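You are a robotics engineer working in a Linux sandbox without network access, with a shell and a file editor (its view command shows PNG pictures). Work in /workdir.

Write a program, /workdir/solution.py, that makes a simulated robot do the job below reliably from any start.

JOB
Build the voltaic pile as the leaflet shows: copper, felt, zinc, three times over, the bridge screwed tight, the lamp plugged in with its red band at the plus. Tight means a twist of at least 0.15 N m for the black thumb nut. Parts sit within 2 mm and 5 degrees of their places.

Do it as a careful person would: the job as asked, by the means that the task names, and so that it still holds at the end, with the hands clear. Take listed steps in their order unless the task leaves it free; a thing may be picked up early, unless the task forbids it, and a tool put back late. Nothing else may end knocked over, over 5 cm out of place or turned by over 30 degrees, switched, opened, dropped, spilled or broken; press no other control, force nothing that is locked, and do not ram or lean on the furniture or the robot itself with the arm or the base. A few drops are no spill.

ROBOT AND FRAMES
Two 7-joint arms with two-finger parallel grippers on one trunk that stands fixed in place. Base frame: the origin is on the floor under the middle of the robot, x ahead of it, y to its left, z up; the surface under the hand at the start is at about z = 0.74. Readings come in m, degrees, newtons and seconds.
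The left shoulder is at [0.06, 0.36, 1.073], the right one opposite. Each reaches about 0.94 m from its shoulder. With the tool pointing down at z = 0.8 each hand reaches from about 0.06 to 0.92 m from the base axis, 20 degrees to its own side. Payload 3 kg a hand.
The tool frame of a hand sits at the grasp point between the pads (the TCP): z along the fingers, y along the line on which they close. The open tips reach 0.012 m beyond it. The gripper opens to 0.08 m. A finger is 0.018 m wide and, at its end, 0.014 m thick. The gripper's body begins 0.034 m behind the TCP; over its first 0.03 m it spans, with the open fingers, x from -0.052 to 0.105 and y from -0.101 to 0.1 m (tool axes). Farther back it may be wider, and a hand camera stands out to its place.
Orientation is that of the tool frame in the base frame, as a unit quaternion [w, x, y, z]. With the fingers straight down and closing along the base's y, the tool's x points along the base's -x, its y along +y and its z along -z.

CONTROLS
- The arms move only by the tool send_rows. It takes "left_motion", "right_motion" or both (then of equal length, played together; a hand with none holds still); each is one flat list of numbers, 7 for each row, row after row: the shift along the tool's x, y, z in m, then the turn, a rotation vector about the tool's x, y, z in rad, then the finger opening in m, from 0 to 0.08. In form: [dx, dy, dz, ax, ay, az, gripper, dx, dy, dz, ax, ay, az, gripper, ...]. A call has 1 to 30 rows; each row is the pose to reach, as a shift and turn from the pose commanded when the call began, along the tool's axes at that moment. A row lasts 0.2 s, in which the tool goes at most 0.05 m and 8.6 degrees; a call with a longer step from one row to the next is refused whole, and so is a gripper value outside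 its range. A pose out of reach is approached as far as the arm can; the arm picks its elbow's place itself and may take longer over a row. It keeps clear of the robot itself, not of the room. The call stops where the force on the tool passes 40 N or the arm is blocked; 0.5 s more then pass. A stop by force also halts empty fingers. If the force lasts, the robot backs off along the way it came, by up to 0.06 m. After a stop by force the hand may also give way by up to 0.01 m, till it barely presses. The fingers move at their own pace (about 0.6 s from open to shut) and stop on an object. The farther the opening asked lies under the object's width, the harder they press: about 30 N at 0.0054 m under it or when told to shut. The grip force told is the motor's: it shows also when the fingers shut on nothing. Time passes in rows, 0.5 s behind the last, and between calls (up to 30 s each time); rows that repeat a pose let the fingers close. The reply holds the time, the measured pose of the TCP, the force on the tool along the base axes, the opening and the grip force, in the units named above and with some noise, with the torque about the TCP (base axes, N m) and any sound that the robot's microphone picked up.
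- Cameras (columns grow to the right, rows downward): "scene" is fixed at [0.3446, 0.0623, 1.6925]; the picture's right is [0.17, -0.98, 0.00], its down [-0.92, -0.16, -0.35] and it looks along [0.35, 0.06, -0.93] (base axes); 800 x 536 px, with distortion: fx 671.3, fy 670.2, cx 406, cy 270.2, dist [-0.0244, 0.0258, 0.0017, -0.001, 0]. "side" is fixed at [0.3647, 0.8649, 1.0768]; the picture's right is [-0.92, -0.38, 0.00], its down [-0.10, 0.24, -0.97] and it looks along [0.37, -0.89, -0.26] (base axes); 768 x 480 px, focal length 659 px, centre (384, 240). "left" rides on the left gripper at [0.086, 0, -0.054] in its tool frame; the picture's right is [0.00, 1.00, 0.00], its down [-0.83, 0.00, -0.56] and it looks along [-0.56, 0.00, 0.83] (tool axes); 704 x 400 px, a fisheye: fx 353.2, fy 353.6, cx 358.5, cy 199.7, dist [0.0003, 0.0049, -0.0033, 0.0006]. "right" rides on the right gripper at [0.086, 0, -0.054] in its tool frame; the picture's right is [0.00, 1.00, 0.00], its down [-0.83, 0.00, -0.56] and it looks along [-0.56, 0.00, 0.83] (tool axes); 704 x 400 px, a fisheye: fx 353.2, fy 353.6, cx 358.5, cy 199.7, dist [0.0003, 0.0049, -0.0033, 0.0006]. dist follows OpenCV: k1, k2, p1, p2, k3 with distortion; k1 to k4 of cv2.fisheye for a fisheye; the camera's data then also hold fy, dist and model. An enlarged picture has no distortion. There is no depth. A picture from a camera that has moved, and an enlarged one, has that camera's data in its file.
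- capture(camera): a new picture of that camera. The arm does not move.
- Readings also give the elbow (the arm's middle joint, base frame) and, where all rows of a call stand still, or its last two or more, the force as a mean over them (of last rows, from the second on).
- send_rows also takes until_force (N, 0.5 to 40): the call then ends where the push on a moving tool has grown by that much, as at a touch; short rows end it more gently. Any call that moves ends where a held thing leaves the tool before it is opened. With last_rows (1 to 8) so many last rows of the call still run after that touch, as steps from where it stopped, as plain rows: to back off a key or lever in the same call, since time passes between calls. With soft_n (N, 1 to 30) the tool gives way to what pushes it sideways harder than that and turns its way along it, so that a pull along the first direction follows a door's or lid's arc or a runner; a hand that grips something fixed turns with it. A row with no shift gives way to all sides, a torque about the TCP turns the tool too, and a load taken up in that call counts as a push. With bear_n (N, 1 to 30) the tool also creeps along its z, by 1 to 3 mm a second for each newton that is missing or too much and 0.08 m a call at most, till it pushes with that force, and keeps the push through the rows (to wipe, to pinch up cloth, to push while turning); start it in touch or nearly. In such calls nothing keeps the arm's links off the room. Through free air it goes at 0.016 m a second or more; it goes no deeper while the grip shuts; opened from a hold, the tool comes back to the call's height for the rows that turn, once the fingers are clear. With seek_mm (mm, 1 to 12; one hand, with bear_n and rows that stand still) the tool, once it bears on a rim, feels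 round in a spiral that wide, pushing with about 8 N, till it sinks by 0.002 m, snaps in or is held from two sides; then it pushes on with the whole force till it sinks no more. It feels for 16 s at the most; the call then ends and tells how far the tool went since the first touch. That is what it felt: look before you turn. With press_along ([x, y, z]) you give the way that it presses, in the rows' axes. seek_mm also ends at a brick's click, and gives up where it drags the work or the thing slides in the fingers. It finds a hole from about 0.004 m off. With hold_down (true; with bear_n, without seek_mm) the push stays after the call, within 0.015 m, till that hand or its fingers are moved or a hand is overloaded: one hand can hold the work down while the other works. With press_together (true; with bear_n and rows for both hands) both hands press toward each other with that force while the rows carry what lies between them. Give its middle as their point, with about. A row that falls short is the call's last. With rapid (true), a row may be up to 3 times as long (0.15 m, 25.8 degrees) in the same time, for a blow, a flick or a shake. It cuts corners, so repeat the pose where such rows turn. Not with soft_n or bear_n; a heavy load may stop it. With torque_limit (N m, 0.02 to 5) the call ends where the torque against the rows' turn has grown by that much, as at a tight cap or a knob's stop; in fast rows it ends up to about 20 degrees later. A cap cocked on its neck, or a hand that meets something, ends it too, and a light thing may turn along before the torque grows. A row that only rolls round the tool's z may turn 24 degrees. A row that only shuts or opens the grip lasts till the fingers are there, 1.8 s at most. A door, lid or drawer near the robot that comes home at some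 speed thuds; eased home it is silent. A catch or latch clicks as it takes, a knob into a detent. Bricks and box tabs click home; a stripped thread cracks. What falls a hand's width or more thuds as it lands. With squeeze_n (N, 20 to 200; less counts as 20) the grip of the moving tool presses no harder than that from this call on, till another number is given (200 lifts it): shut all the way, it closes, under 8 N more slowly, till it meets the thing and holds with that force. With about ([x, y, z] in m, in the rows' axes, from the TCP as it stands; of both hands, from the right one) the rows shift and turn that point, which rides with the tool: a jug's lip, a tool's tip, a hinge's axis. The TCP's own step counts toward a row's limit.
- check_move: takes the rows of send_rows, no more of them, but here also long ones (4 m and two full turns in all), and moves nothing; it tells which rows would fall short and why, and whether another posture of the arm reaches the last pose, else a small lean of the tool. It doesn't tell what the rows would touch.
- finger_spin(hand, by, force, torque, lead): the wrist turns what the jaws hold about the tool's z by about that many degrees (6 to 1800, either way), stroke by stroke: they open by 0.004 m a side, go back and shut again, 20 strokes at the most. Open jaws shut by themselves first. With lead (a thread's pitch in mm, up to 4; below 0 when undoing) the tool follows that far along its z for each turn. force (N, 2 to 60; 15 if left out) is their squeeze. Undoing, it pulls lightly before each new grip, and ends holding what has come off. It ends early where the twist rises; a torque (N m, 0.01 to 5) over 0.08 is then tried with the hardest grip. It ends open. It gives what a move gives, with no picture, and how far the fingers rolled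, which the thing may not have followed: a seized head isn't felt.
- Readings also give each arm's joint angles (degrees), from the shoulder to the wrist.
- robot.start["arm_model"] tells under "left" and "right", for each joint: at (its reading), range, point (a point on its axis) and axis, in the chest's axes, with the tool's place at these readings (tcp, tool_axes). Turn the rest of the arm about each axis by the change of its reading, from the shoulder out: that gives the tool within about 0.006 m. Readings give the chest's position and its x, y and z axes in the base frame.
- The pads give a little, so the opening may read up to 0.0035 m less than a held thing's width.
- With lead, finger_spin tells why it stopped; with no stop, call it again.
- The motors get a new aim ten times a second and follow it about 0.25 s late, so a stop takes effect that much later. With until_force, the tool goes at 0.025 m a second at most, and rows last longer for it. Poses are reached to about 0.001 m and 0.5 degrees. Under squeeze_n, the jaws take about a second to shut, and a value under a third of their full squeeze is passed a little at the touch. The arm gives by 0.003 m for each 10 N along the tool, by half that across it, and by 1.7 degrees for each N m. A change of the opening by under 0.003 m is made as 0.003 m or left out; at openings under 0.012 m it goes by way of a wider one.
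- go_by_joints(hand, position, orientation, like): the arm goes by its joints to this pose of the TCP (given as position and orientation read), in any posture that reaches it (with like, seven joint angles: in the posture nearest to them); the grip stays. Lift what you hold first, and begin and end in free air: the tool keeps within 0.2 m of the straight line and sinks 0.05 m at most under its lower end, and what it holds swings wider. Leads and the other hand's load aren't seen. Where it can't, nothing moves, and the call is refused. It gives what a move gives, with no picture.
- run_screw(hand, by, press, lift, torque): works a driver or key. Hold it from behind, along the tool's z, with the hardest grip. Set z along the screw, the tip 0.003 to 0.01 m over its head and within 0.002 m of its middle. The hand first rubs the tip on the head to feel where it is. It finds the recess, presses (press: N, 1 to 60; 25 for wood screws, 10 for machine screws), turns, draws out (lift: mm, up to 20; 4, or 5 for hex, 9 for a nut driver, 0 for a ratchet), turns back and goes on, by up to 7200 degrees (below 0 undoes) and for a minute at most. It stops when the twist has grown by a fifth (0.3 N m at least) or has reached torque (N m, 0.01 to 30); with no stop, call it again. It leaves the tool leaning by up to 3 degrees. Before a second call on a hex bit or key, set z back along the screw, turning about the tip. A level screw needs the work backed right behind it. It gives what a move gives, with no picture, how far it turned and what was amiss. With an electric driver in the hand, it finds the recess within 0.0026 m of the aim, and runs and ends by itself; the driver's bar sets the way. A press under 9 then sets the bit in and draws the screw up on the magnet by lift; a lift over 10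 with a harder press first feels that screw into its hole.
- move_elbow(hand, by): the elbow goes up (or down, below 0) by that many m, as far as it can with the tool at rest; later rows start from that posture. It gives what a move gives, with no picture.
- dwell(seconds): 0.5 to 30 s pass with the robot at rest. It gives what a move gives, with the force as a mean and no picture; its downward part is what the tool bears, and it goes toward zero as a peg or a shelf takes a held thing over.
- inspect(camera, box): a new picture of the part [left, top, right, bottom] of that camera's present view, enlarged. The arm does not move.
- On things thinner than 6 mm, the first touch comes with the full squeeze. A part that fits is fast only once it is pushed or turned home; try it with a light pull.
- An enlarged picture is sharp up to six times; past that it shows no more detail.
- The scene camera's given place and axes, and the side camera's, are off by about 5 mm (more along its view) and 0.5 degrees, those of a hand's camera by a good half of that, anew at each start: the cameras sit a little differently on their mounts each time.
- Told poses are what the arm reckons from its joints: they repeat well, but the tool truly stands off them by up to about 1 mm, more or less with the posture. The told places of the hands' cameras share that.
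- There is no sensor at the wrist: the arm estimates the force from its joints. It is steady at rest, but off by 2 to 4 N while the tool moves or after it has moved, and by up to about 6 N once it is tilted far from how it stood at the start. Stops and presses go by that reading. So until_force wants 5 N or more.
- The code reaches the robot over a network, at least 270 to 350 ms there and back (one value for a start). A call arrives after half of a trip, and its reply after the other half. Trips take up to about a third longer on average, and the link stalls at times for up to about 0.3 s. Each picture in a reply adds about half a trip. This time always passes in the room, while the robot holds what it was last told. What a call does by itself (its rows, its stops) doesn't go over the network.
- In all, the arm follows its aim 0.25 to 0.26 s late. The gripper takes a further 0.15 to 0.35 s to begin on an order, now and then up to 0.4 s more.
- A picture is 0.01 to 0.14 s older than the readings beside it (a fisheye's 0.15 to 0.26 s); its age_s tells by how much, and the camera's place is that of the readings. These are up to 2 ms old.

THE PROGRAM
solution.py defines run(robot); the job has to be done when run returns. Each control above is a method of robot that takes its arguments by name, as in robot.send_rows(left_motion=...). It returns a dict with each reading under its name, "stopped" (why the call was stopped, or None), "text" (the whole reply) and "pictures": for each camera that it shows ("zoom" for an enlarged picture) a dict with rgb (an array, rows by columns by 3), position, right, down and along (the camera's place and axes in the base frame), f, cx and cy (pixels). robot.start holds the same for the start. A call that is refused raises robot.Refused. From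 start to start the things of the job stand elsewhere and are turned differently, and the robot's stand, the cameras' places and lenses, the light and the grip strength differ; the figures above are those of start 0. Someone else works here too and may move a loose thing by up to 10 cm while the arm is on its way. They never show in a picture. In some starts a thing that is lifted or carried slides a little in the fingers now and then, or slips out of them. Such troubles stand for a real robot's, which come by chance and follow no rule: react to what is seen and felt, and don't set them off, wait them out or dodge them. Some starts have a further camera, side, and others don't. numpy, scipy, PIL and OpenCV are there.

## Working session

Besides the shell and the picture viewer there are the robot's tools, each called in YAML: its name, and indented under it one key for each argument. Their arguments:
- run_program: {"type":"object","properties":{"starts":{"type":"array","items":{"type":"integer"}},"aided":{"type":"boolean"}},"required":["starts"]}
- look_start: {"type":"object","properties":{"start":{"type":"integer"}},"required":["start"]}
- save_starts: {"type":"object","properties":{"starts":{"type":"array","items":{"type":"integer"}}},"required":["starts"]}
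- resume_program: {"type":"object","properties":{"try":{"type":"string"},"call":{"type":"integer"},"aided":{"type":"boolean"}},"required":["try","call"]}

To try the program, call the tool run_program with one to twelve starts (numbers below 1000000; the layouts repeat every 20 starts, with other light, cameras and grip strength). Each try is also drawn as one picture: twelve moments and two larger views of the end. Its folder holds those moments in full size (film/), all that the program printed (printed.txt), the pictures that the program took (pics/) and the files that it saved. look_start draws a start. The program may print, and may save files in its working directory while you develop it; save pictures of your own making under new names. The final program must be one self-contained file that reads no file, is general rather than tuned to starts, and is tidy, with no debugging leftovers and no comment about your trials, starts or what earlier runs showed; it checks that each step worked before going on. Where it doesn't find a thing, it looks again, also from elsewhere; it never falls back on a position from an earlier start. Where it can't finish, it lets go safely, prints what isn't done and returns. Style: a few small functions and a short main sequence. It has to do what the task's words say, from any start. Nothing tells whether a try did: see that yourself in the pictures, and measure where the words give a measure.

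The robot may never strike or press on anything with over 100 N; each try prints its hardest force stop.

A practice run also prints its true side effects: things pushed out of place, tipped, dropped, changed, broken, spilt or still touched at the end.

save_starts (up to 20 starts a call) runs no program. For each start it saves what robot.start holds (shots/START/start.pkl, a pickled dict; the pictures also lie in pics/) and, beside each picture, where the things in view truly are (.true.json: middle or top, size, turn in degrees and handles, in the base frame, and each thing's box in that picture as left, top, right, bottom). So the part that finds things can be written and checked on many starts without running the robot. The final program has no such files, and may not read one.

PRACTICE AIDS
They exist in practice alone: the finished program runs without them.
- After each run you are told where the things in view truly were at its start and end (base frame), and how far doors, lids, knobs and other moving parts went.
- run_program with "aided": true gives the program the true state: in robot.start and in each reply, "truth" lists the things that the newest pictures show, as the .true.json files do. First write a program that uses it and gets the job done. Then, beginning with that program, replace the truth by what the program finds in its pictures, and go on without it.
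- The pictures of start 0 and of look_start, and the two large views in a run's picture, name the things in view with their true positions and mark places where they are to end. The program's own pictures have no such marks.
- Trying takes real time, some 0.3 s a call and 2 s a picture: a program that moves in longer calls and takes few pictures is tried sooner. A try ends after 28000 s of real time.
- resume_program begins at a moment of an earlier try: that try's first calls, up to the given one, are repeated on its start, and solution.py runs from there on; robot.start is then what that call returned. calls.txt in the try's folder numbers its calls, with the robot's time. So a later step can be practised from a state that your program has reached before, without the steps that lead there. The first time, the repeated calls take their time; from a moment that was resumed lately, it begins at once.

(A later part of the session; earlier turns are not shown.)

run_program:
  starts: [111,112,113,114,115,116]

```text
start 111: the program ran to its end; ended at 1414 s after 443 calls; force stops 0; side effects: none; picture: runs/042_start111/film.png
truly, at the start (base frame, m): pile stand middle [0.647, -0.002, 0.78], turned -169.0 degrees; copper disc middle [0.711, 0.305, 0.759], turned -91.0 degrees; felt disc middle [0.567, 0.308, 0.76], turned -91.0 degrees; zinc disc middle [0.563, -0.172, 0.759], turned -90.0 degrees; copper disc middle [0.566, 0.232, 0.759], turned -91.0 degrees; felt disc middle [0.707, -0.172, 0.76], turned -90.0 degrees; zinc disc middle [0.638, 0.231, 0.759], turned -91.0 degrees; copper disc middle [0.635, -0.172, 0.759], turned -90.0 degrees; felt disc middle [0.71, 0.229, 0.76], turned -91.0 degrees; zinc disc middle [0.639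, 0.307, 0.759], turned -91.0 degrees; brass bridge middle [0.685, -0.24, 0.759], turned 0.0 degrees; black thumb nut middle [0.7, -0.294, 0.755], turned -90.0 degrees; black thumb nut middle [0.625, -0.294, 0.755], turned -90.0 degrees; lamp plug middle [0.488, -0.224, 0.75], turned 20.0 degrees; fittings board middle [0.635, -0.225, 0.753], turned -90.0 degrees; disc board middle [0.638, 0.269, 0.75], turned -91.0 degrees
truly, at the end (base frame, m): pile stand middle [0.646, -0.002, 0.78], turned -169.0 degrees; copper disc middle [0.706, 0.01, 0.795], turned -130.0 degrees; felt disc middle [0.706, 0.01, 0.772], turned -121.0 degrees; zinc disc middle [0.707, 0.01, 0.791], turned -78.0 degrees; copper disc middle [0.707, 0.01, 0.767], turned -114.0 degrees; felt disc middle [0.707, 0.01, 0.786], turned -63.0 degrees; zinc disc middle [0.707, 0.009, 0.804], turned -114.0 degrees; copper disc middle [0.707, 0.01, 0.781], turned -75.0 degrees; felt disc middle [0.707, 0.01, 0.8], turned -134.0 degrees; zinc disc middle [0.706, 0.01, 0.777], turned -120.0 degrees; brass bridge middle [0.671, 0.003, 0.809], turned 10.0 degrees; black thumb nut middle [0.707, 0.01, 0.818], turned -1.0 degrees; black thumb nut middle [0.634, -0.004, 0.818], turned 54.0 degrees; lamp plug middle [0.569, -0.016, 0.771], turned -169.0 degrees; orange t-shirt middle [0.589, 0.597, 0.771], its own corners (two of the hem, then the upper outer ends) [[0.621, 0.608, 0.749], [0.595, 0.615, 0.741], [0.531, 0.683, 0.741], [0.616, 0.497, 0.742]], the middle of its top edge [0.545, 0.58, 0.742], 21% lying open; fittings board middle [0.635, -0.225, 0.753], turned -90.0 degrees
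Step 10: the part slipped out of the fingers.
Step 10: no hand can take the bridge where it lies.
Step 10: no hand can take the bridge where it lies.
Step 10: no hand can take the bridge where it lies.
Step 10: no hand can take the bridge where it lies.
Step 13: the part slipped out of the fingers.
The pile is built.

start 112: the program ran to its end; ended at 1145 s after 345 calls; force stops 0; side effects: none; picture: runs/042_start112/film.png
truly, at the start (base frame, m): pile stand middle [0.648, 0.018, 0.78], turned -164.0 degrees; copper disc middle [0.799, 0.294, 0.759], turned -82.0 degrees; felt disc middle [0.656, 0.274, 0.76], turned -82.0 degrees; zinc disc middle [0.663, -0.171, 0.759], turned -91.0 degrees; copper disc middle [0.667, 0.199, 0.759], turned -82.0 degrees; felt disc middle [0.807, -0.172, 0.76], turned -90.0 degrees; zinc disc middle [0.738, 0.209, 0.759], turned -82.0 degrees; copper disc middle [0.735, -0.172, 0.759], turned -90.0 degrees; felt disc middle [0.809, 0.218, 0.76], turned -82.0 degrees; zinc disc middle [0.728, 0.284, 0.759], turned -82.0 degrees; brass bridge middle [0.785, -0.24, 0.759], turned 0.0 degrees; black thumb nut middle [0.832, -0.29, 0.755], turned -121.0 degrees; black thumb nut middle [0.756, -0.295, 0.755], turned 116.0 degrees; lamp plug middle [0.642, -0.205, 0.758], turned 58.0 degrees; fittings board middle [0.735, -0.225, 0.753], turned -90.0 degrees; disc board middle [0.733, 0.246, 0.75], turned -82.0 degrees
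truly, at the end (base frame, m): pile stand middle [0.647, 0.019, 0.78], turned -165.0 degrees; copper disc middle [0.708, 0.035, 0.795], turned -101.0 degrees; felt disc middle [0.707, 0.035, 0.772], turned -105.0 degrees; zinc disc middle [0.708, 0.035, 0.805], turned -74.0 degrees; copper disc middle [0.708, 0.035, 0.781], turned -103.0 degrees; felt disc middle [0.707, 0.035, 0.786], turned -69.0 degrees; zinc disc middle [0.707, 0.035, 0.777], turned -99.0 degrees; copper disc middle [0.707, 0.036, 0.767], turned -77.0 degrees; felt disc middle [0.707, 0.035, 0.8], turned -130.0 degrees; zinc disc middle [0.707, 0.035, 0.791], turned -107.0 degrees; brass bridge middle [0.672, 0.026, 0.809], turned 15.0 degrees; black thumb nut middle [0.636, 0.016, 0.818], turned 50.0 degrees; black thumb nut middle [0.707, 0.036, 0.818], turned -140.0 degrees; lamp plug middle [0.572, -0.001, 0.77], turned -165.0 degrees; orange t-shirt middle [0.689, 0.597, 0.771], its own corners (two of the hem, then the upper outer ends) [[0.721, 0.608, 0.749], [0.695, 0.615, 0.741], [0.631, 0.683, 0.741], [0.716, 0.497, 0.742]], the middle of its top edge [0.645, 0.58, 0.742], 21% lying open
The pile is built.

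start 113: the program ran to its end; ended at 1330 s after 419 calls; force stops 0; side effects: none; picture: runs/042_start113/film.png
truly, at the start (base frame, m): pile stand middle [0.594, 0.029, 0.78], turned -156.0 degrees; copper disc middle [0.747, 0.318, 0.759], turned -83.0 degrees; felt disc middle [0.604, 0.299, 0.76], turned -83.0 degrees; zinc disc middle [0.623, -0.17, 0.759], turned -88.0 degrees; copper disc middle [0.614, 0.224, 0.759], turned -83.0 degrees; felt disc middle [0.767, -0.166, 0.76], turned -88.0 degrees; zinc disc middle [0.685, 0.233, 0.759], turned -83.0 degrees; copper disc middle [0.695, -0.168, 0.759], turned -88.0 degrees; felt disc middle [0.757, 0.243, 0.76], turned -83.0 degrees; zinc disc middle [0.675, 0.309, 0.759], turned -83.0 degrees; brass bridge middle [0.747, -0.235, 0.759], turned 2.0 degrees; black thumb nut middle [0.764, -0.288, 0.755], turned -88.0 degrees; black thumb nut middle [0.689, -0.29, 0.755], turned -88.0 degrees; lamp plug middle [0.54, -0.282, 0.75], turned -86.0 degrees; fittings board middle [0.697, -0.221, 0.753], turned -88.0 degrees; disc board middle [0.68, 0.271, 0.75], turned -83.0 degrees
truly, at the end (base frame, m): pile stand middle [0.594, 0.029, 0.78], turned -156.0 degrees; copper disc middle [0.65, 0.054, 0.795], turned -103.0 degrees; felt disc middle [0.651, 0.053, 0.786], turned -91.0 degrees; zinc disc middle [0.651, 0.054, 0.791], turned -62.0 degrees; copper disc middle [0.65, 0.054, 0.781], turned -89.0 degrees; felt disc middle [0.651, 0.053, 0.799], turned -47.0 degrees; zinc disc middle [0.651, 0.054, 0.804], turned -88.0 degrees; copper disc middle [0.65, 0.054, 0.767], turned -68.0 degrees; felt disc middle [0.65, 0.054, 0.772], turned -96.0 degrees; zinc disc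 middle [0.65, 0.054, 0.777], turned -98.0 degrees; brass bridge middle [0.617, 0.039, 0.809], turned 24.0 degrees; black thumb nut middle [0.651, 0.054, 0.818], turned 8.0 degrees; black thumb nut middle [0.583, 0.024, 0.818], turned 78.0 degrees; lamp plug middle [0.523, -0.003, 0.771], turned -156.0 degrees; orange t-shirt middle [0.639, 0.597, 0.771], its own corners (two of the hem, then the upper outer ends) [[0.671, 0.608, 0.749], [0.645, 0.615, 0.741], [0.581, 0.683, 0.741], [0.666, 0.497, 0.742]], the middle of its top edge [0.595, 0.58, 0.742], 21% lying open; disc board middle [0.68, 0.271, 0.75], turned -83.0 degrees
The pile is built.

start 114: the program ran to its end; ended at 1246 s after 416 calls; force stops 0; side effects: volta lamp is still touched; picture: runs/042_start114/film.png
truly, at the start (base frame, m): pile stand middle [0.606, 0.146, 0.78], turned -179.0 degrees; copper disc middle [0.714, 0.355, 0.759], turned -91.0 degrees; felt disc middle [0.57, 0.357, 0.76], turned -91.0 degrees; zinc disc middle [0.563, -0.122, 0.759], turned -90.0 degrees; copper disc middle [0.569, 0.281, 0.759], turned -91.0 degrees; felt disc middle [0.707, -0.122, 0.76], turned -90.0 degrees; zinc disc middle [0.641, 0.28, 0.759], turned -91.0 degrees; copper disc middle [0.635, -0.122, 0.759], turned -90.0 degrees; felt disc middle [0.713, 0.279, 0.76], turned -91.0 degrees; zinc disc middle [0.642, 0.356, 0.759], turned -91.0 degrees; brass bridge middle [0.685, -0.19, 0.759], turned 0.0 degrees; black thumb nut middle [0.7, -0.244, 0.755], turned -90.0 degrees; black thumb nut middle [0.625, -0.244, 0.755], turned -90.0 degrees; lamp plug middle [0.474, -0.21, 0.75], turned 39.0 degrees; fittings board middle [0.635, -0.175, 0.753], turned -90.0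 degrees; disc board middle [0.642, 0.318, 0.75], turned -91.0 degrees
truly, at the end (base frame, m): pile stand middle [0.605, 0.145, 0.78], turned -179.0 degrees; copper disc middle [0.667, 0.146, 0.767], turned -102.0 degrees; felt disc middle [0.667, 0.146, 0.772], turned -102.0 degrees; zinc disc middle [0.667, 0.147, 0.804], turned -64.0 degrees; copper disc middle [0.667, 0.147, 0.795], turned -102.0 degrees; felt disc middle [0.667, 0.146, 0.8], turned -55.0 degrees; zinc disc middle [0.667, 0.146, 0.777], turned -94.0 degrees; copper disc middle [0.667, 0.147, 0.781], turned -67.0 degrees; felt disc middle [0.667, 0.147, 0.786], turned -112.0 degrees; zinc disc middle [0.668, 0.146, 0.791], turned -108.0 degrees; brass bridge middle [0.63, 0.146, 0.809], turned 1.0 degrees; black thumb nut middle [0.667, 0.146, 0.818], turned 3.0 degrees; black thumb nut middle [0.593, 0.145, 0.818], turned 80.0 degrees; lamp plug middle [0.416, -0.221, 0.853], turned -38.0 degrees; fittings board middle [0.635, -0.175, 0.753], turned -90.0 degrees
Step 13: the left hand didn't get where it was sent.
Step 13: the left hand didn't get where it was sent.
Step 13: the left hand didn't get where it was sent.
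Step 13: the left hand didn't get where it was sent.
Step 13: the left hand didn't get where it was sent.
Step 13: the left hand didn't get where it was sent.
Step 13: the left hand didn't get where it was sent.
Step 13: the left hand didn't get where it was sent.
Giving up: the plug wouldn't go on.
Not done: plug.

start 115: the program ran to its end; ended at 1184 s after 370 calls; force stops 0; side effects: none; picture: runs/042_start115/film.png
truly, at the start (base frame, m): pile stand middle [0.626, 0.027, 0.78], turned -172.0 degrees; copper disc middle [0.749, 0.298, 0.759], turned -90.0 degrees; felt disc middle [0.605, 0.298, 0.76], turned -90.0 degrees; zinc disc middle [0.621, -0.173, 0.759], turned -87.0 degrees; copper disc middle [0.604, 0.222, 0.759], turned -90.0 degrees; felt disc middle [0.765, -0.167, 0.76], turned -87.0 degrees; zinc disc middle [0.676, 0.222, 0.759], turned -90.0 degrees; copper disc middle [0.693, -0.17, 0.759], turned -87.0 degrees; felt disc middle [0.748, 0.222, 0.76], turned -90.0 degrees; zinc disc middle [0.677, 0.298, 0.759], turned -90.0 degrees; brass bridge middle [0.746, -0.236, 0.759], turned 3.0 degrees; black thumb nut middle [0.783, -0.297, 0.755], turned 83.0 degrees; black thumb nut middle [0.688, -0.293, 0.755], turned -87.0 degrees; lamp plug middle [0.52, -0.151, 0.75], turned 146.0 degrees; fittings board middle [0.695, -0.223, 0.753], turned -87.0 degrees; disc board middle [0.676, 0.26, 0.75], turned -90.0 degrees
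truly, at the end (base frame, m): pile stand middle [0.626, 0.027, 0.78], turned -172.0 degrees; copper disc middle [0.687, 0.035, 0.767], turned -105.0 degrees; felt disc middle [0.688, 0.035, 0.799], turned -98.0 degrees; zinc disc middle [0.688, 0.036, 0.804], turned -71.0 degrees; copper disc middle [0.687, 0.036, 0.781], turned -103.0 degrees; felt disc middle [0.687, 0.035, 0.786], turned -62.0 degrees; zinc disc middle [0.687, 0.036, 0.791], turned -98.0 degrees; copper disc middle [0.688, 0.035, 0.795], turned -73.0 degrees; felt disc middle [0.687, 0.035, 0.772], turned -105.0 degrees; zinc disc middle [0.687, 0.035, 0.777], turned -108.0 degrees; brass bridge middle [0.65, 0.03, 0.809], turned 8.0 degrees; black thumb nut middle [0.614, 0.025, 0.818], turned -83.0 degrees; black thumb nut middle [0.688, 0.035, 0.818], turned 7.0 degrees; lamp plug middle [0.549, 0.016, 0.771], turned -172.0 degrees; orange t-shirt middle [0.639, 0.597, 0.771], its own corners (two of the hem, then the upper outer ends) [[0.671, 0.608, 0.749], [0.645, 0.615, 0.741], [0.581, 0.683, 0.741], [0.666, 0.497, 0.742]], the middle of its top edge [0.595, 0.58, 0.742], 21% lying open; fittings board middle [0.695, -0.223, 0.753], turned -87.0 degrees
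The pile is built.

start 116: the program ran to its end; ended at 1327 s after 463 calls; force stops 0; side effects: none; picture: runs/042_start116/film.png
truly, at the start (base frame, m): pile stand middle [0.567, 0.051, 0.78], turned -169.0 degrees; copper disc middle [0.709, 0.348, 0.759], turned -87.0 degrees; felt disc middle [0.566, 0.34, 0.76], turned -87.0 degrees; zinc disc middle [0.563, -0.122, 0.759], turned -90.0 degrees; copper disc middle [0.57, 0.264, 0.759], turned -87.0 degrees; felt disc middle [0.707, -0.122, 0.76], turned -90.0 degrees; zinc disc middle [0.642, 0.268, 0.759], turned -87.0 degrees; copper disc middle [0.635, -0.122, 0.759], turned -90.0 degrees; felt disc middle [0.714, 0.272, 0.76], turned -87.0 degrees; zinc disc middle [0.637, 0.344, 0.759], turned -87.0 degrees; brass bridge middle [0.685, -0.19, 0.759], turned 0.0 degrees; black thumb nut middle [0.61, -0.252, 0.755], turned 47.0 degrees; black thumb nut middle [0.604, -0.203, 0.755], turned -45.0 degrees; lamp plug middle [0.504, -0.221, 0.754], turned 149.0 degrees; disc board middle [0.64, 0.306, 0.75], turned -87.0 degrees; fittings board middle [0.635, -0.175, 0.753], turned -90.0 degrees
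truly, at the end (base frame, m): pile stand middle [0.567, 0.051, 0.78], turned -169.0 degrees; copper disc middle [0.627, 0.063, 0.795], turned -125.0 degrees; felt disc middle [0.627, 0.064, 0.772], turned -121.0 degrees; zinc disc middle [0.628, 0.063, 0.791], turned -69.0 degrees; copper disc middle [0.627, 0.064, 0.781], turned -104.0 degrees; felt disc middle [0.627, 0.063, 0.8], turned -57.0 degrees; zinc disc middle [0.627, 0.064, 0.804], turned -105.0 degrees; copper disc middle [0.627, 0.063, 0.767], turned -70.0 degrees; felt disc middle [0.627, 0.063, 0.786], turned -119.0 degrees; zinc disc middle [0.627, 0.064, 0.777], turned -116.0 degrees; brass bridge middle [0.591, 0.057, 0.809], turned 11.0 degrees; black thumb nut middle [0.627, 0.064, 0.818], turned 151.0 degrees; black thumb nut middle [0.555, 0.049, 0.818], turned -175.0 degrees; lamp plug middle [0.566, -0.194, 0.776], turned 90.0 degrees; orange t-shirt middle [0.589, 0.647, 0.771], its own corners (two of the hem, then the upper outer ends) [[0.621, 0.658, 0.749], [0.595, 0.665, 0.741], [0.531, 0.733, 0.741], [0.616, 0.547, 0.742]], the middle of its top edge [0.545, 0.63, 0.742], 21% lying open; disc board middle [0.64, 0.306, 0.75], turned -87.0 degrees
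Step 13: the plug is no longer where it was.
Step 13: the plug is no longer where it was.
Step 13: the plug is no longer where it was.
Step 13: the plug is no longer where it was.
Step 13: the plug is no longer where it was.
Step 13: the plug is no longer where it was.
Step 13: the plug is no longer where it was.
Step 13: the left hand didn't get where it was sent.
Giving up: the plug wouldn't go on.
Not done: plug.
```

```bash
cd /workdir; python3 dev/summ.py 042 170 | cut -c1-190
```

```text
## 042_start111 [443 1414s] cpu 143.856482827 minE -441
   10 bridg [243 535s] R travel<hover [ 683.5 -240.4 852.7] F [-0.4, 0.7, 0.6] o 0.0 19.7 stopped in row 5 (right hand): the held thing left the tool; E-319
   10 bridg [245 539s] PRINT Step 10: the part slipped out of the fingers.
   10 bridg [256 560s] PRINT Step 10: no hand can take the bridge where it lies.
   10 bridg [262 575s] fit pick_up bridge [ 701.7 -202.8 745.3] y168.3 t3.1 q0.69 p1.00 d [ 0.5 0.4 5.3 2.5 -1.8 -0.4]
   10 bridg [268 588s] PRINT Step 10: no hand can take the bridge where it lies.
   10 bridg [280 617s] PRINT Step 10: no hand can take the bridge where it lies.
   10 bridg [292 644s] fit pick_up bridge [ 701.6 -203. 745.3] y168.3 t4.0 q0.70 p1.00 d [-0.6 1.3 1.2 7. -0.8 -0.4]
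   10 bridg [292 644s] PRINT Step 10: no hand can take the bridge where it lies.
   10 bridg [297 657s] fit pick_up bridge [ 700.7 -203.3 747.9] y168.6 t0.0 q0.71 p1.00 d [-0.5 -0.2 7.9 0. 0. -0. ]
   13 plug [378 1259s] STOP plug holder [ 567. -252.5 784.7] y89.9 t129.9
   13 plug [379 1261s] R travel<hover [ 493.4 -223.9 864.1] F [0.1, 1.4, -0.1] o 0.0 21.9 stopped in row 4 (right hand): the held thing left the tool; E-305
   13 plug [381 1265s] PRINT Step 13: the part slipped out of the fingers.
   13 plug [393 1299s] STOP plug table [410. 30. 759.3] y-90.2 t179.7
   13 plug [397 1308s] fit check_load plug [411.4 17.9 793.7] y-89.6 t88.4 q0.68 p0.91 d [ 0.7 -1.2 -5.9 1.6 0.5 0. ]
   13 plug [411 1345s] STOP plug holder [ 567. -251.4 786.5] y89.9 t139.9
   spins 
## 042_start112 [345 1145s] cpu 74.917836683 minE -475
   2 felt [102 227s] L thread<slip_on [707.6 35.6 828.7] F [-0.4, -0.7, 1.8] o 36.5 26.3 {'until_force': 10} stopped in row 5 (left hand): FORCE; the commanded pose now li E253
   2 felt [103 230s] L press<thread [707.6 36.4 821.7] F [-0.2, -0.4, 0.5] o 36.5 25.9 {'bear_n': 6, 'seek_mm': 2} stopped in row 3 (left hand): it sank and bears again, or is held
   13 plug [310 1069s] STOP plug holder [ 666.6 -252.7 784.7] y89.8 t129.8
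   13 plug [334 1122s] fit check_load plug [570.8 -5.9 805.9] y-163.8 t1.3 q0.78 p0.91 d [-1. -1.6 -3.4 0.5 -1.3 -0.2]
   spins 
## 042_start113 [419 1330s] cpu 170.064471331 minE -411
    [6 9s] fit find_stand stand [595.9 30.9 754.2] y-156.2 t0.1 q0.99 p0.91 d [ 0.7 -0.7 -5.7 -0.1 -0. 0.8]
   5 felt [206 509s] L thread<slip_on [651.1 53.6 828.8] F [-0.5, 0.0, 2.4] o 35.5 37.2 {'until_force': 10} stopped in row 4 (left hand): FORCE; the commanded pose now li E247
   5 felt [207 518s] L press<thread [650.5 53.9 795.2] F [0.6, 1.4, 2.2] o 35.5 36.9 {'bear_n': 6, 'seek_mm': 2} stopped in row 3 (left hand): it sank and bears again, or is held f
   13 plug [361 1192s] STOP plug table [470.2 239.8 758.8] y119.8 t179.7
   13 plug [380 1241s] STOP plug holder [ 629.7 -236.8 786.1] y-88.3 t140.0
   spins 
## 042_start114 [416 1246s] cpu 95.803074806 minE -455
    [6 9s] fit find_stand stand [606.3 145. 756.3] y-179.0 t0.2 q0.99 p0.81 d [ 1.4 0.9 -3.7 -0.2 -0. 0.4]
   4 copper [143 314s] L thread<slip_on [669.3 146.9 822.6] F [-2.9, -1.3, 2.1] o 42.7 26.1 {'until_force': 10} stopped in row 7 (left hand): FORCE; the commanded pose now li E282
   4 copper [144 320s] L press<thread [668.4 146.7 791.4] F [-1.4, 1.2, 3.5] o 42.7 26.0 {'bear_n': 6, 'seek_mm': 2} stopped in row 3 (left hand): it sank and bears again, or is held
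   8 felt [215 463s] R thread<slip_on [668.2 147.8 828.5] F [-0.1, -0.9, 0.2] o 36.7 24.5 {'until_force': 10} stopped in row 5 (right hand): FORCE; the commanded pose now l E-171
   8 felt [216 467s] R press<thread [668. 146.8 821.1] F [0.1, -0.1, 2.4] o 36.7 24.5 {'bear_n': 6, 'seek_mm': 2} stopped in row 3 (right hand): it sank and bears again, or is held
   13 plug [314 1061s] STOP plug table [ 425.3 -171.2 768.3] y30.1 t120.0
   13 plug [323 1076s] STOP plug table [ 424.7 -171.3 772.6] y29.5 t125.3
   13 plug [335 1100s] fit pick_up plug [ 408.8 -169.1 758.3] y-151.5 t90.0 q0.45 p0.73 d [4.4 1. 0.3 0. 0. 0.9]
   13 plug [337 1106s] fit pick_up plug [ 408.8 -169.1 758.3] y-150.0 t90.0 q0.45 p0.73 d [-0. 0. -0. 0. 0. -0.3]
   13 plug [341 1120s] STOP plug holder [ 574.4 -194.7 785.1] y-0.2 t130.1
   13 plug [349 1135s] fit check_load plug [ 566.7 -194. 814.6] y-90.4 t5.5 q0.72 p0.87 d [-0.9 0.5 -2.4 0.5 5.3 0. ]
   13 plug [350 1135s] fit check_holder holder [ 571.5 -193.4 765.4] y89.1 t0.1 q0.33 p0.00 d [ 3.8 1.3 0.4 -0. -0. -0.8]
   13 plug [350 1135s] STOP plug holder [ 573.4 -195. 788.1] y-0.2 t135.4
   13 plug [352 1138s] fit check_load plug [ 570. -195.3 816.7] y-90.1 t6.3 q0.75 p0.88 d [ 2.2 -0.2 -0.8 -0.4 -6.5 -0.3]
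   13 plug [353 1138s] fit check_holder holder [ 567.6 -192.4 765.5] y90.0 t0.0 q0.33 p0.00 d [-0.1 2.2 0.5 0. -0. 0. ]
   13 plug [353 1138s] STOP plug holder [ 573.6 -194.9 788.4] y0.1 t128.8
   13 plug [355 1141s] fit check_load plug [ 565.3 -194.8 817.3] y-89.9 t6.5 q0.71 p0.88 d [-1.8 -0.4 0.8 -0.4 6.4 0.2]
   13 plug [356 1141s] fit check_holder holder [ 563.3 -197.9 765.4] y90.5 t0.1 q0.30 p0.00 d [-4.4 -3.3 0.4 0.1 -0.1 0.6]
   13 plug [356 1141s] STOP plug holder [ 573.2 -194.7 788.3] y-0.1 t135.3
   13 plug [358 1145s] fit check_load plug [ 570.2 -195.1 816.6] y-90.1 t8.1 q0.72 p0.88 d [ 2.6 0.1 -0.5 0.2 -7.7 -0.3]
   13 plug [359 1145s] fit check_holder holder [ 571.6 -197.3 763.9] y89.1 t0.1 q0.31 p0.00 d [ 3.9 -2.6 -1.1 -0. -0. -0.8]
   13 plug [372 1176s] fit pick_up plug [ 408.2 -199.1 758.5] y59.0 t90.0 q0.77 p0.94 d [-13.6 -4.7 4.1 16.5 -33.3 5.2]
   13 plug [380 1200s] STOP plug holder [ 561.7 -194.7 788.9] y0.0 t149.7
   13 plug [398 1225s] PRINT Step 13: the left hand didn't get where it was sent.
   13 plug [398 1225s] STOP plug holder [ 561.7 -194.7 788.9] y0.0 t149.7
   13 plug [400 1228s] PRINT Step 13: the left hand didn't get where it was sent.
   13 plug [400 1228s] STOP plug holder [ 561.7 -194.7 788.9] y0.0 t149.7
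   13 plug [402 1230s] PRINT Step 13: the left hand didn't get where it was sent.
   13 plug [402 1230s] STOP plug holder [ 561.7 -194.7 788.9] y0.0 t149.7
   13 plug [404 1232s] PRINT Step 13: the left hand didn't get where it was sent.
   13 plug [404 1232s] STOP plug holder [ 561.7 -194.7 788.9] y0.0 t149.7
   13 plug [406 1235s] PRINT Step 13: the left hand didn't get where it was sent.
   13 plug [406 1235s] STOP plug holder [ 561.7 -194.7 788.9] y0.0 t149.7
   13 plug [408 1237s] PRINT Step 13: the left hand didn't get where it was sent.
   13 plug [408 1237s] STOP plug holder [ 561.7 -194.7 788.9] y0.0 t149.7
   13 plug [410 1239s] PRINT Step 13: the left hand didn't get where it was sent.
   13 plug [410 1239s] STOP plug holder [ 561.7 -194.7 788.9] y0.0 t149.7
   13 plug [412 1242s] PRINT Step 13: the left hand didn't get where it was sent.
   13 plug [412 1242s] PRINT Giving up: the plug wouldn't go on.
   13 plug [416 1246s] PRINT Not done: plug.
   spins 
## 042_start115 [370 1184s] cpu 83.203269054 minE -442
   8 felt [219 493s] L thread<slip_on [687.4 35.6 821.7] F [-0.7, 1.4, 0.6] o 36.6 26.7 {'until_force': 10} stopped in row 6 (left hand): FORCE; the commanded pose now li E250
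   8 felt [222 497s] fit is_seated felt [686.2 38.3 798.3] y-172.0 t4.2 q0.51 p0.91 d [-1.2 2.1 1.9 -3.8 -1.8 0.1]
   9 zinc [238 537s] R press<thread [688.2 37.1 815. ] F [0.0, -0.8, 2.3] o 42.8 27.2 {'bear_n': 6, 'seek_mm': 2} stopped in row 3 (right hand): it sank and bears again, or is held
   13 plug [316 1056s] STOP plug table [410. 29.9 759.5] y-89.8 t179.8
   13 plug [335 1104s] STOP plug holder [ 629.6 -250.9 786.6] y92.6 t139.8
   13 plug [360 1160s] fit check_stand stand [627.3 27.7 759.9] y-171.8 t0.1 q0.53 p0.76 d [-0.2 -0.1 -0.1 0. -0. 0.2]
   spins 
## 042_start116 [463 1327s] cpu 134.445995466 minE -404
   13 plug [315 1010s] fit pick_up plug [ 494.8 -216.3 749.9] y149.3 t68.3 q0.32 p0.60 d [ 0.7 0.2 0.3 -0.4 -0.2 0.1]
   13 plug [315 1010s] PRINT Step 13: the plug is no longer where it was.
   13 plug [329 1040s] fit pick_up plug [ 493.8 -216.5 750.3] y149.0 t68.9 q0.00 p0.59 d [0. 0. 0. 0. 0. 0.]
   13 plug [329 1040s] PRINT Step 13: the plug is no longer where it was.
   13 plug [342 1068s] fit pick_up plug [ 494.7 -216.6 750. ] y149.3 t68.3 q0.32 p0.59 d [ 1. -0.3 -0. -0.4 -0.4 0.3]
   13 plug [342 1068s] PRINT Step 13: the plug is no longer where it was.
   13 plug [355 1096s] fit pick_up plug [ 495.2 -216.5 750.1] y149.3 t68.3 q0.32 p0.61 d [ 1.3 -0.2 0.2 -0.4 -0.5 0.2]
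   13 plug [355 1096s] PRINT Step 13: the plug is no longer where it was.
   13 plug [368 1124s] fit pick_up plug [ 495.1 -216.6 750. ] y149.3 t68.3 q0.33 p0.61 d [ 1.3 -0.3 0.1 -0.5 -0.5 0.2]
   13 plug [368 1124s] PRINT Step 13: the plug is no longer where it was.
   13 plug [381 1151s] fit pick_up plug [ 494.8 -216.3 749.9] y149.2 t68.3 q0.33 p0.61 d [ 1.1 0. -0.4 -0.4 -0.5 0.1]
   13 plug [381 1151s] PRINT Step 13: the plug is no longer where it was.
   13 plug [394 1179s] fit pick_up plug [ 495.1 -216.3 750.1] y149.3 t68.4 q0.32 p0.60 d [ 1.3 0.1 0.1 -0.4 -0.5 0.3]
   13 plug [394 1179s] PRINT Step 13: the plug is no longer where it was.
   13 plug [407 1208s] PRINT Step 13: the left hand didn't get where it was sent.
   13 plug [421 1242s] STOP plug table [ 417.6 -193.4 774.1] y119.8 t135.0
   13 plug [442 1288s] STOP plug holder [ 571.8 -194.6 785.9] y179.9 t140.0
   13 plug [456 1314s] PRINT Giving up: the plug wouldn't go on.
   13 plug [463 1327s] PRINT Not done: plug.
   spins 
```

```bash
cd /workdir; awk '/step 13/{f=1} f' runs/042_start114/log.txt | cut -c1-230 | head -75
```

```text
[307 1040s] ==== step 13 plug
[308 1045s] R travel<pick_up [ 481.6 -217.4  854.6] F [0.7, 0.8, -1.9] o 29.5 0.2     E-435
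[309 1047s] R travel<pick_up [ 481.2 -218.5  827.6] F [1.3, 0.2, -1.7] o 29.5 0.0     E-444
[310 1047s]   fit pick_up plug [ 467.4 -217.6  750.6] y-140.7 t90.0 q0.78 p0.92 d [ 0.8 -0.4  0.2 -0.  -0.  -0. ]
[311 1054s] R close_on<pick_up [ 482.3 -218.6  793.3] F [0.8, -0.1, 0.9] o 29.5 0.0 {'until_force': 15}    E-451
[312 1056s] R close_on<pick_up [ 482.1 -218.8  768.3] F [0.5, 0.8, 1.8] o 29.5 0.0 {'until_force': 8}    E-455
[313 1058s] R grip<close_on [ 482.1 -218.8  768.2] F [0.5, 0.8, 2.0] o 21.1 26.0     E-455
[314 1061s] R close_on<pick_up [ 482.6 -217.9  788. ] F [0.3, -0.2, -2.1] o 21.1 25.9     E-453
[314 1061s] STOP plug table [ 425.3 -171.2  768.3] y30.1 t120.0
[315 1063s] R travel<hover [ 482.6 -218.6  867.9] F [1.3, -0.1, -2.2] o 21.1 26.2     E-431
[316 1064s] R lift_elbow<travel [ 482.8 -218.5  868.1] F [0.4, 0.1, -1.7] o 21.1 25.8 {'by': 0.3}    E-413
[317 1066s] R travel<hover [ 468.5 -206.3  868.4] F [1.2, -0.8, -0.6] o 21.1 26.5     E-350
[318 1068s] R travel<hover [ 454.3 -194.8  868. ] F [0.2, -0.7, -1.6] o 21.1 26.1     E-336
[319 1070s] R travel<hover [ 439.4 -182.4  867.7] F [-0.1, -0.8, -1.8] o 21.1 26.0     E-326
[320 1072s] R lift_elbow<travel [ 439.2 -182.5  867.9] F [-0.4, 0.2, 0.0] o 21.1 25.9 {'by': 0.3}    E-304
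[321 1074s] R travel<hover [ 425.1 -171.2  868.3] F [-0.2, -0.1, -1.0] o 21.1 25.8     E-290
[322 1076s] R travel<hover [ 425.4 -170.9  816.9] F [-0.5, 0.3, 0.7] o 21.1 26.3     E-284
[323 1076s]   fit check_load plug [ 404.1 -171.   804. ] y-58.8 t90.0 q0.77 p1.00 d [-0.5 -0.7 -2.7 -2.6  4.6  0.6]
[323 1076s]   fit check_load plug [ 405.4 -170.2  804. ] y74.6 t89.9 q0.73 p0.94 d [1.3 0.9 0.  0.  0.  0. ]
[323 1076s] STOP plug table [ 424.7 -171.3  772.6] y29.5 t125.3
[324 1079s] R travel<hover [ 424.7 -171.1  821.5] F [-1.5, 0.8, -1.7] o 21.1 26.0     E-291
[325 1079s]   fit check_load plug [ 404.1 -170.6  806.6] y-77.1 t90.1 q0.77 p1.00 d [-0.3 -0.5 -0.5 -0.  -0.1  0. ]
[325 1079s]   fit check_load plug [ 404.1 -170.6  806.6] y-81.3 t90.1 q0.77 p1.00 d [ 0.  0.  0.  0. -0.  0.]
[326 1081s] R travel<lay_down [ 424.8 -170.3  785.5] F [0.1, 0.9, 0.2] o 21.1 25.7     E-286
[327 1086s] R lay_down<advance [ 424.9 -170.4  773.5] F [-0.6, 0.1, 3.9] o 21.1 26.9 {'until_force': 6}    E-284
[328 1087s] R grip<let_go [ 425.1 -170.5  772.3] F [-1.1, -0.4, 0.5] o 31.2 0.0     E-284
[329 1090s] R travel<pick_up [ 424.8 -170.7  863.5] F [-1.6, 1.2, -1.7] o 31.2 0.0     E-295
[330 1092s] R travel<pick_up [ 421.9 -174.7  864.6] F [-0.6, -0.9, -1.2] o 28.3 0.0     E-308
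[331 1094s] R travel<pick_up [ 418.9 -177.7  864.9] F [0.6, -0.6, -1.3] o 28.3 0.1     E-322
[332 1096s] R travel<pick_up [ 416.  -180.8  865.1] F [1.7, 0.6, -1.5] o 28.3 0.1     E-323
[333 1098s] R travel<pick_up [ 412.9 -185.1  865.9] F [1.7, 0.1, -0.3] o 28.3 0.1     E-343
[334 1100s] R travel<pick_up [ 413.1 -184.2  823.8] F [1.5, 0.7, 0.2] o 28.3 0.0     E-344
[335 1100s]   fit pick_up plug [ 408.8 -169.1  758.3] y-151.5 t90.0 q0.45 p0.73 d [4.4 1.  0.3 0.  0.  0.9]
[336 1106s] R travel<pick_up [ 417.5 -183.2  825.5] F [0.0, 0.0, -1.2] o 28.3 0.1     E-344
[337 1106s]   fit pick_up plug [ 408.8 -169.1  758.3] y-150.0 t90.0 q0.45 p0.73 d [-0.   0.  -0.   0.   0.  -0.3]
[338 1113s] R close_on<pick_up [ 417.2 -183.3  790.5] F [0.4, 0.3, 0.7] o 28.3 0.0 {'until_force': 15}    E-345
[339 1116s] R close_on<pick_up [ 417.8 -183.6  764.7] F [0.4, 0.1, 0.0] o 28.3 0.0 {'until_force': 8}    E-346
[340 1117s] R grip<close_on [ 417.8 -183.6  764.8] F [0.6, 0.1, 0.3] o 20.6 25.7     E-346
[341 1120s] R close_on<pick_up [ 417.3 -183.5  784.2] F [1.3, 0.7, -2.1] o 20.6 26.3     E-345
[341 1120s] STOP plug holder [ 574.4 -194.7  785.1] y-0.2 t130.1
[342 1122s] R travel<hover [ 417.3 -184.1  871.5] F [1.0, 0.4, -1.1] o 20.6 26.1     E-343
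[343 1124s] R travel<hover [ 452.1 -186.5  871.7] F [0.8, 0.6, -1.5] o 20.6 26.2     E-328
[344 1126s] R travel<hover [ 487.  -188.9  871.1] F [-0.2, -0.9, -1.5] o 20.6 26.0     E-324
[345 1128s] R travel<hover [ 521.2 -191.   871.4] F [0.0, -0.3, -0.9] o 20.6 26.1     E-306
[346 1131s] R travel<hover [ 557.1 -193.3  871.6] F [-1.5, 0.7, -0.3] o 20.6 25.7     E-295
[347 1133s] R travel<hover [ 574.4 -194.5  871.3] F [-0.8, 2.4, -0.1] o 20.6 26.0     E-303
[348 1135s] R travel<hover [ 574.3 -194.6  834. ] F [0.1, 1.1, 0.1] o 20.6 26.3     E-301
[349 1135s]   fit check_load plug [ 566.7 -194.   814.6] y-90.4 t5.5 q0.72 p0.87 d [-0.9  0.5 -2.4  0.5  5.3  0. ]
[349 1135s]   fit check_load plug [ 568.5 -194.3  814.1] y-90.5 t0.3 q0.66 p0.87 d [ 1.8 -0.2 -0.5 -0.   0.   0. ]
[350 1135s]   fit check_holder holder [ 571.5 -193.4  765.4] y89.1 t0.1 q0.33 p0.00 d [ 3.8  1.3  0.4 -0.  -0.  -0.8]
[350 1135s] STOP plug holder [ 573.4 -195.   788.1] y-0.2 t135.4
[351 1138s] R travel<hover [ 573.6 -195.4  837.5] F [0.0, 1.4, -0.4] o 20.6 26.2     E-300
[352 1138s]   fit check_load plug [ 570.  -195.3  816.7] y-90.1 t6.3 q0.75 p0.88 d [ 2.2 -0.2 -0.8 -0.4 -6.5 -0.3]
[352 1138s]   fit check_load plug [ 567.8 -195.1  816.9] y-89.9 t0.3 q0.69 p0.87 d [-2.2  0.2  0.1 -0.   0.  -0. ]
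[353 1138s]   fit check_holder holder [ 567.6 -192.4  765.5] y90.0 t0.0 q0.33 p0.00 d [-0.1  2.2  0.5  0.  -0.   0. ]
[353 1138s] STOP plug holder [ 573.6 -194.9  788.4] y0.1 t128.8
[354 1141s] R travel<hover [ 573.  -194.5  836.7] F [-0.1, 0.7, -0.7] o 20.6 25.8     E-300
[355 1141s]   fit check_load plug [ 565.3 -194.8  817.3] y-89.9 t6.5 q0.71 p0.88 d [-1.8 -0.4  0.8 -0.4  6.4  0.2]
[355 1141s]   fit check_load plug [ 567.4 -194.6  816.7] y-90.1 t0.3 q0.67 p0.88 d [ 2.1  0.1 -0.5 -0.   0.   0. ]
[356 1141s]   fit check_holder holder [ 563.3 -197.9  765.4] y90.5 t0.1 q0.30 p0.00 d [-4.4 -3.3  0.4  0.1 -0.1  0.6]
[356 1141s] STOP plug holder [ 573.2 -194.7  788.3] y-0.1 t135.3
[357 1145s] R travel<hover [ 572.9 -195.2  837.3] F [-1.0, 1.9, -0.5] o 20.6 25.9     E-301
[358 1145s]   fit check_load plug [ 570.2 -195.1  816.6] y-90.1 t8.1 q0.72 p0.88 d [ 2.6  0.1 -0.5  0.2 -7.7 -0.3]
[358 1145s]   fit check_load plug [ 567.6 -195.1  816.8] y-89.8 t0.4 q0.72 p0.87 d [-2.6 -0.   0.2 -0.   0.  -0. ]
[359 1145s]   fit check_holder holder [ 571.6 -197.3  763.9] y89.1 t0.1 q0.31 p0.00 d [ 3.9 -2.6 -1.1 -0.  -0.  -0.8]
[360 1148s] R travel<lay_down [ 573.6 -195.   875.9] F [0.5, 0.0, -1.3] o 20.6 25.9     E-304
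[361 1150s] R travel<lay_down [ 464.5 -197.6  876.4] F [1.3, -0.7, -1.2] o 20.6 25.9     E-319
[362 1152s] R travel<lay_down [ 410.2 -199.6  877.4] F [1.2, -1.0, -1.2] o 20.6 26.3     E-333
[363 1155s] R travel<lay_down [ 409.4 -199.7  785.8] F [1.3, 0.0, -1.0] o 20.6 26.1     E-305
[364 1159s] R lay_down<advance [ 410.2 -199.6  773.6] F [-0.7, -0.9, 3.0] o 20.6 26.5 {'until_force': 6}    E-299
[365 1161s] R grip<let_go [ 410.  -199.6  772.7] F [0.1, -0.4, 0.7] o 30.7 0.0     E-299
[366 1163s] R travel<park [ 409.9 -199.1  851.7] F [0.8, 0.4, -1.0] o 30.7 0.1     E-325
[367 1166s] R travel<park [ 378.9 -379.7 1000.3] F [-0.1, 0.0, -0.5] o 30.7 0.1     E-374
[368 1170s] L travel<pick_up [ 408.6 -166.4  865.1] F [-3.5, -0.2, -0.1] o 28.8 0.1     E182
[369 1172s] L lift_elbow<travel [ 409.7 -165.7  864.4] F [-1.9, -1.7, -0.1] o 28.8 0.1 {'by': 0.3}    E168
```

```bash
cd /workdir; awk '/step 13/{f=1} f' runs/042_start114/log.txt | cut -c1-260 | sed -n '76,125p'; ls runs/042_start114 | head -3; ls runs/042_start114/pics | tail -5; tail -22 runs/042_start114/calls.txt | cut -c1-300
```

```text
[370 1174s] L travel<pick_up [ 411.  -199.1  856.5] F [-3.7, -0.6, -1.2] o 28.8 0.0     E150
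[371 1176s] L travel<pick_up [ 410.5 -200.   830.6] F [-5.5, -0.1, -3.2] o 28.8 0.1     E141
[372 1176s]   fit pick_up plug [ 408.2 -199.1  758.5] y59.0 t90.0 q0.77 p0.94 d [-13.6  -4.7   4.1  16.5 -33.3   5.2]
[373 1181s] L travel<pick_up [ 410.3 -200.   863.8] F [-3.1, -1.9, 0.7] o 28.8 0.0     E153
[374 1183s] L travel<pick_up [ 390.7 -209.   865.6] F [-4.3, -1.6, -0.9] o 28.8 0.0     E89
[375 1185s] L travel<pick_up [ 390.1 -208.9  824.2] F [-4.3, -2.7, -0.6] o 28.8 0.1     E77
[376 1185s]   fit pick_up plug [ 408.4 -199.   758.9] y102.6 t91.8 q0.80 p1.00 d [ 0.2  0.1  0.5  0.4 -1.8 -0.1]
[377 1192s] L close_on<pick_up [ 389.5 -209.3  789.9] F [-3.5, -1.8, -0.5] o 28.8 0.0 {'until_force': 15}    E64
[378 1195s] L close_on<pick_up [ 390.3 -210.   765.4] F [-5.2, -0.9, 2.2] o 28.8 0.0 {'until_force': 8}    E59
[379 1197s] L grip<close_on [ 390.4 -210.   765.1] F [-4.3, -0.5, 3.1] o 20.4 25.7     E59
[380 1200s] L close_on<pick_up [ 390.1 -209.7  784.7] F [-3.6, -1.5, -1.5] o 20.4 26.0     E64
[380 1200s] STOP plug holder [ 561.7 -194.7  788.9] y0.0 t149.7
[381 1202s] L travel<hover [ 389.5 -209.4  875.9] F [-3.8, -2.3, 0.9] o 20.4 26.0     E89
[382 1204s] L travel<hover [ 404.1 -208.6  875.9] F [-2.6, -1.4, -1.6] o 20.4 26.1     E85
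[383 1205s] L travel<hover [ 404.1 -208.7  876. ] F [-2.7, -1.5, -1.3] o 20.4 26.2     E85
[384 1206s] L travel<hover [ 404.1 -208.7  876. ] F [-2.7, -1.3, -1.5] o 20.4 26.0     E85
[385 1208s] L travel<hover [ 406.4 -212.9  874.1] F [-5.0, -0.5, -0.8] o 20.4 25.5     E57
[386 1209s] L lift_elbow<travel [ 406.2 -213.1  874.2] F [-4.8, -1.2, -1.1] o 20.4 26.0 {'by': 0.3}    E57
[387 1210s] L travel<hover [ 406.2 -213.1  874.2] F [-5.0, -1.2, -1.1] o 20.4 26.0     E57
[388 1212s] L lift_elbow<travel [ 406.2 -213.1  874.2] F [-5.0, -1.2, -1.0] o 20.4 26.1 {'by': 0.3}    E57
[389 1213s] L travel<hover [ 406.5 -215.3  869.6] F [-5.1, 0.2, -1.0] o 20.4 25.6     E60
[390 1214s] L travel<hover [ 406.5 -215.2  869.6] F [-5.0, -0.1, -1.0] o 20.4 25.3     E60
[391 1216s] L lift_elbow<travel [ 406.5 -215.3  869.6] F [-3.3, -0.1, -0.2] o 20.4 25.9 {'by': 0.3}    E61
[392 1217s] L travel<hover [ 406.5 -215.3  869.5] F [-3.3, -0.1, -0.3] o 20.4 26.0     E61
[393 1218s] L lift_elbow<travel [ 406.5 -215.4  869.7] F [-3.9, -2.1, 0.3] o 20.4 26.5 {'by': 0.3}    E66
[394 1219s] L travel<hover [ 406.5 -215.2  869.5] F [-4.0, -2.1, 0.4] o 20.4 25.6     E66
[395 1220s] L lift_elbow<travel [ 406.5 -215.3  869.6] F [-4.1, -2.1, 0.3] o 20.4 25.9 {'by': 0.3}    E66
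[396 1221s] L travel<hover [ 406.5 -215.3  869.5] F [-4.0, -2.0, 0.3] o 20.4 26.0     E66
[397 1222s] L lift_elbow<travel [ 406.5 -215.3  869.6] F [-4.0, -2.0, 0.2] o 20.4 25.7 {'by': 0.3}    E66
[398 1225s] L travel<hover [ 408.8 -225.3  856. ] F [-4.3, -2.7, -0.4] o 20.4 25.8     E51
[398 1225s] PRINT Step 13: the left hand didn't get where it was sent.
[398 1225s] STOP plug holder [ 561.7 -194.7  788.9] y0.0 t149.7
[399 1227s] L travel<hover [ 408.6 -225.1  863.2] F [-4.6, -1.6, -0.9] o 20.4 26.2     E52
[400 1228s] L travel<hover [ 408.7 -225.1  863.2] F [-4.5, -1.5, -1.0] o 20.4 25.8     E52
[400 1228s] PRINT Step 13: the left hand didn't get where it was sent.
[400 1228s] STOP plug holder [ 561.7 -194.7  788.9] y0.0 t149.7
[401 1229s] L travel<hover [ 408.7 -225.1  863.2] F [-4.7, -1.5, -1.0] o 20.4 25.7     E52
[402 1230s] L travel<hover [ 408.6 -225.1  863.2] F [-4.5, -1.6, -1.0] o 20.4 25.4     E52
[402 1230s] PRINT Step 13: the left hand didn't get where it was sent.
[402 1230s] STOP plug holder [ 561.7 -194.7  788.9] y0.0 t149.7
[403 1231s] L travel<hover [ 408.7 -225.1  863.2] F [-4.6, -1.6, -0.9] o 20.4 26.0     E52
[404 1232s] L travel<hover [ 408.6 -225.1  863.2] F [-4.7, -1.6, -1.0] o 20.4 26.1     E52
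[404 1232s] PRINT Step 13: the left hand didn't get where it was sent.
[404 1232s] STOP plug holder [ 561.7 -194.7  788.9] y0.0 t149.7
[405 1234s] L travel<hover [ 408.7 -225.1  863.2] F [-4.7, -1.5, -1.0] o 20.4 26.0     E52
[406 1235s] L travel<hover [ 408.7 -225.1  863.2] F [-4.6, -1.7, -0.9] o 20.4 26.0     E52
[406 1235s] PRINT Step 13: the left hand didn't get where it was sent.
[406 1235s] STOP plug holder [ 561.7 -194.7  788.9] y0.0 t149.7
[407 1236s] L travel<hover [ 408.7 -225.1  863.2] F [-4.6, -1.6, -1.0] o 20.4 26.2     E52
[408 1237s] L travel<hover [ 408.7 -225.1  863.2] F [-4.4, -1.7, -1.0] o 20.4 25.7     E52
calls.txt
film
film.png
412_zoom.png
425_zoom.json
425_zoom.png
430_zoom.json
430_zoom.png
395 1220.1 s move_elbow
396 1221.1 s send_rows
397 1222.2 s move_elbow
398 1225.2 s send_rows
399 1226.6 s send_rows
400 1227.6 s send_rows
401 1228.9 s send_rows
402 1229.9 s send_rows
403 1231.3 s send_rows
404 1232.3 s send_rows
405 1233.6 s send_rows
406 1234.7 s send_rows
407 1236.0 s send_rows
408 1237.0 s send_rows
409 1238.4 s send_rows
410 1239.4 s send_rows
411 1240.8 s send_rows
412 1241.8 s send_rows
413 1242.8 s send_rows
414 1243.9 s send_rows
415 1245.0 s send_rows
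416 1246.0 s send_rows
```

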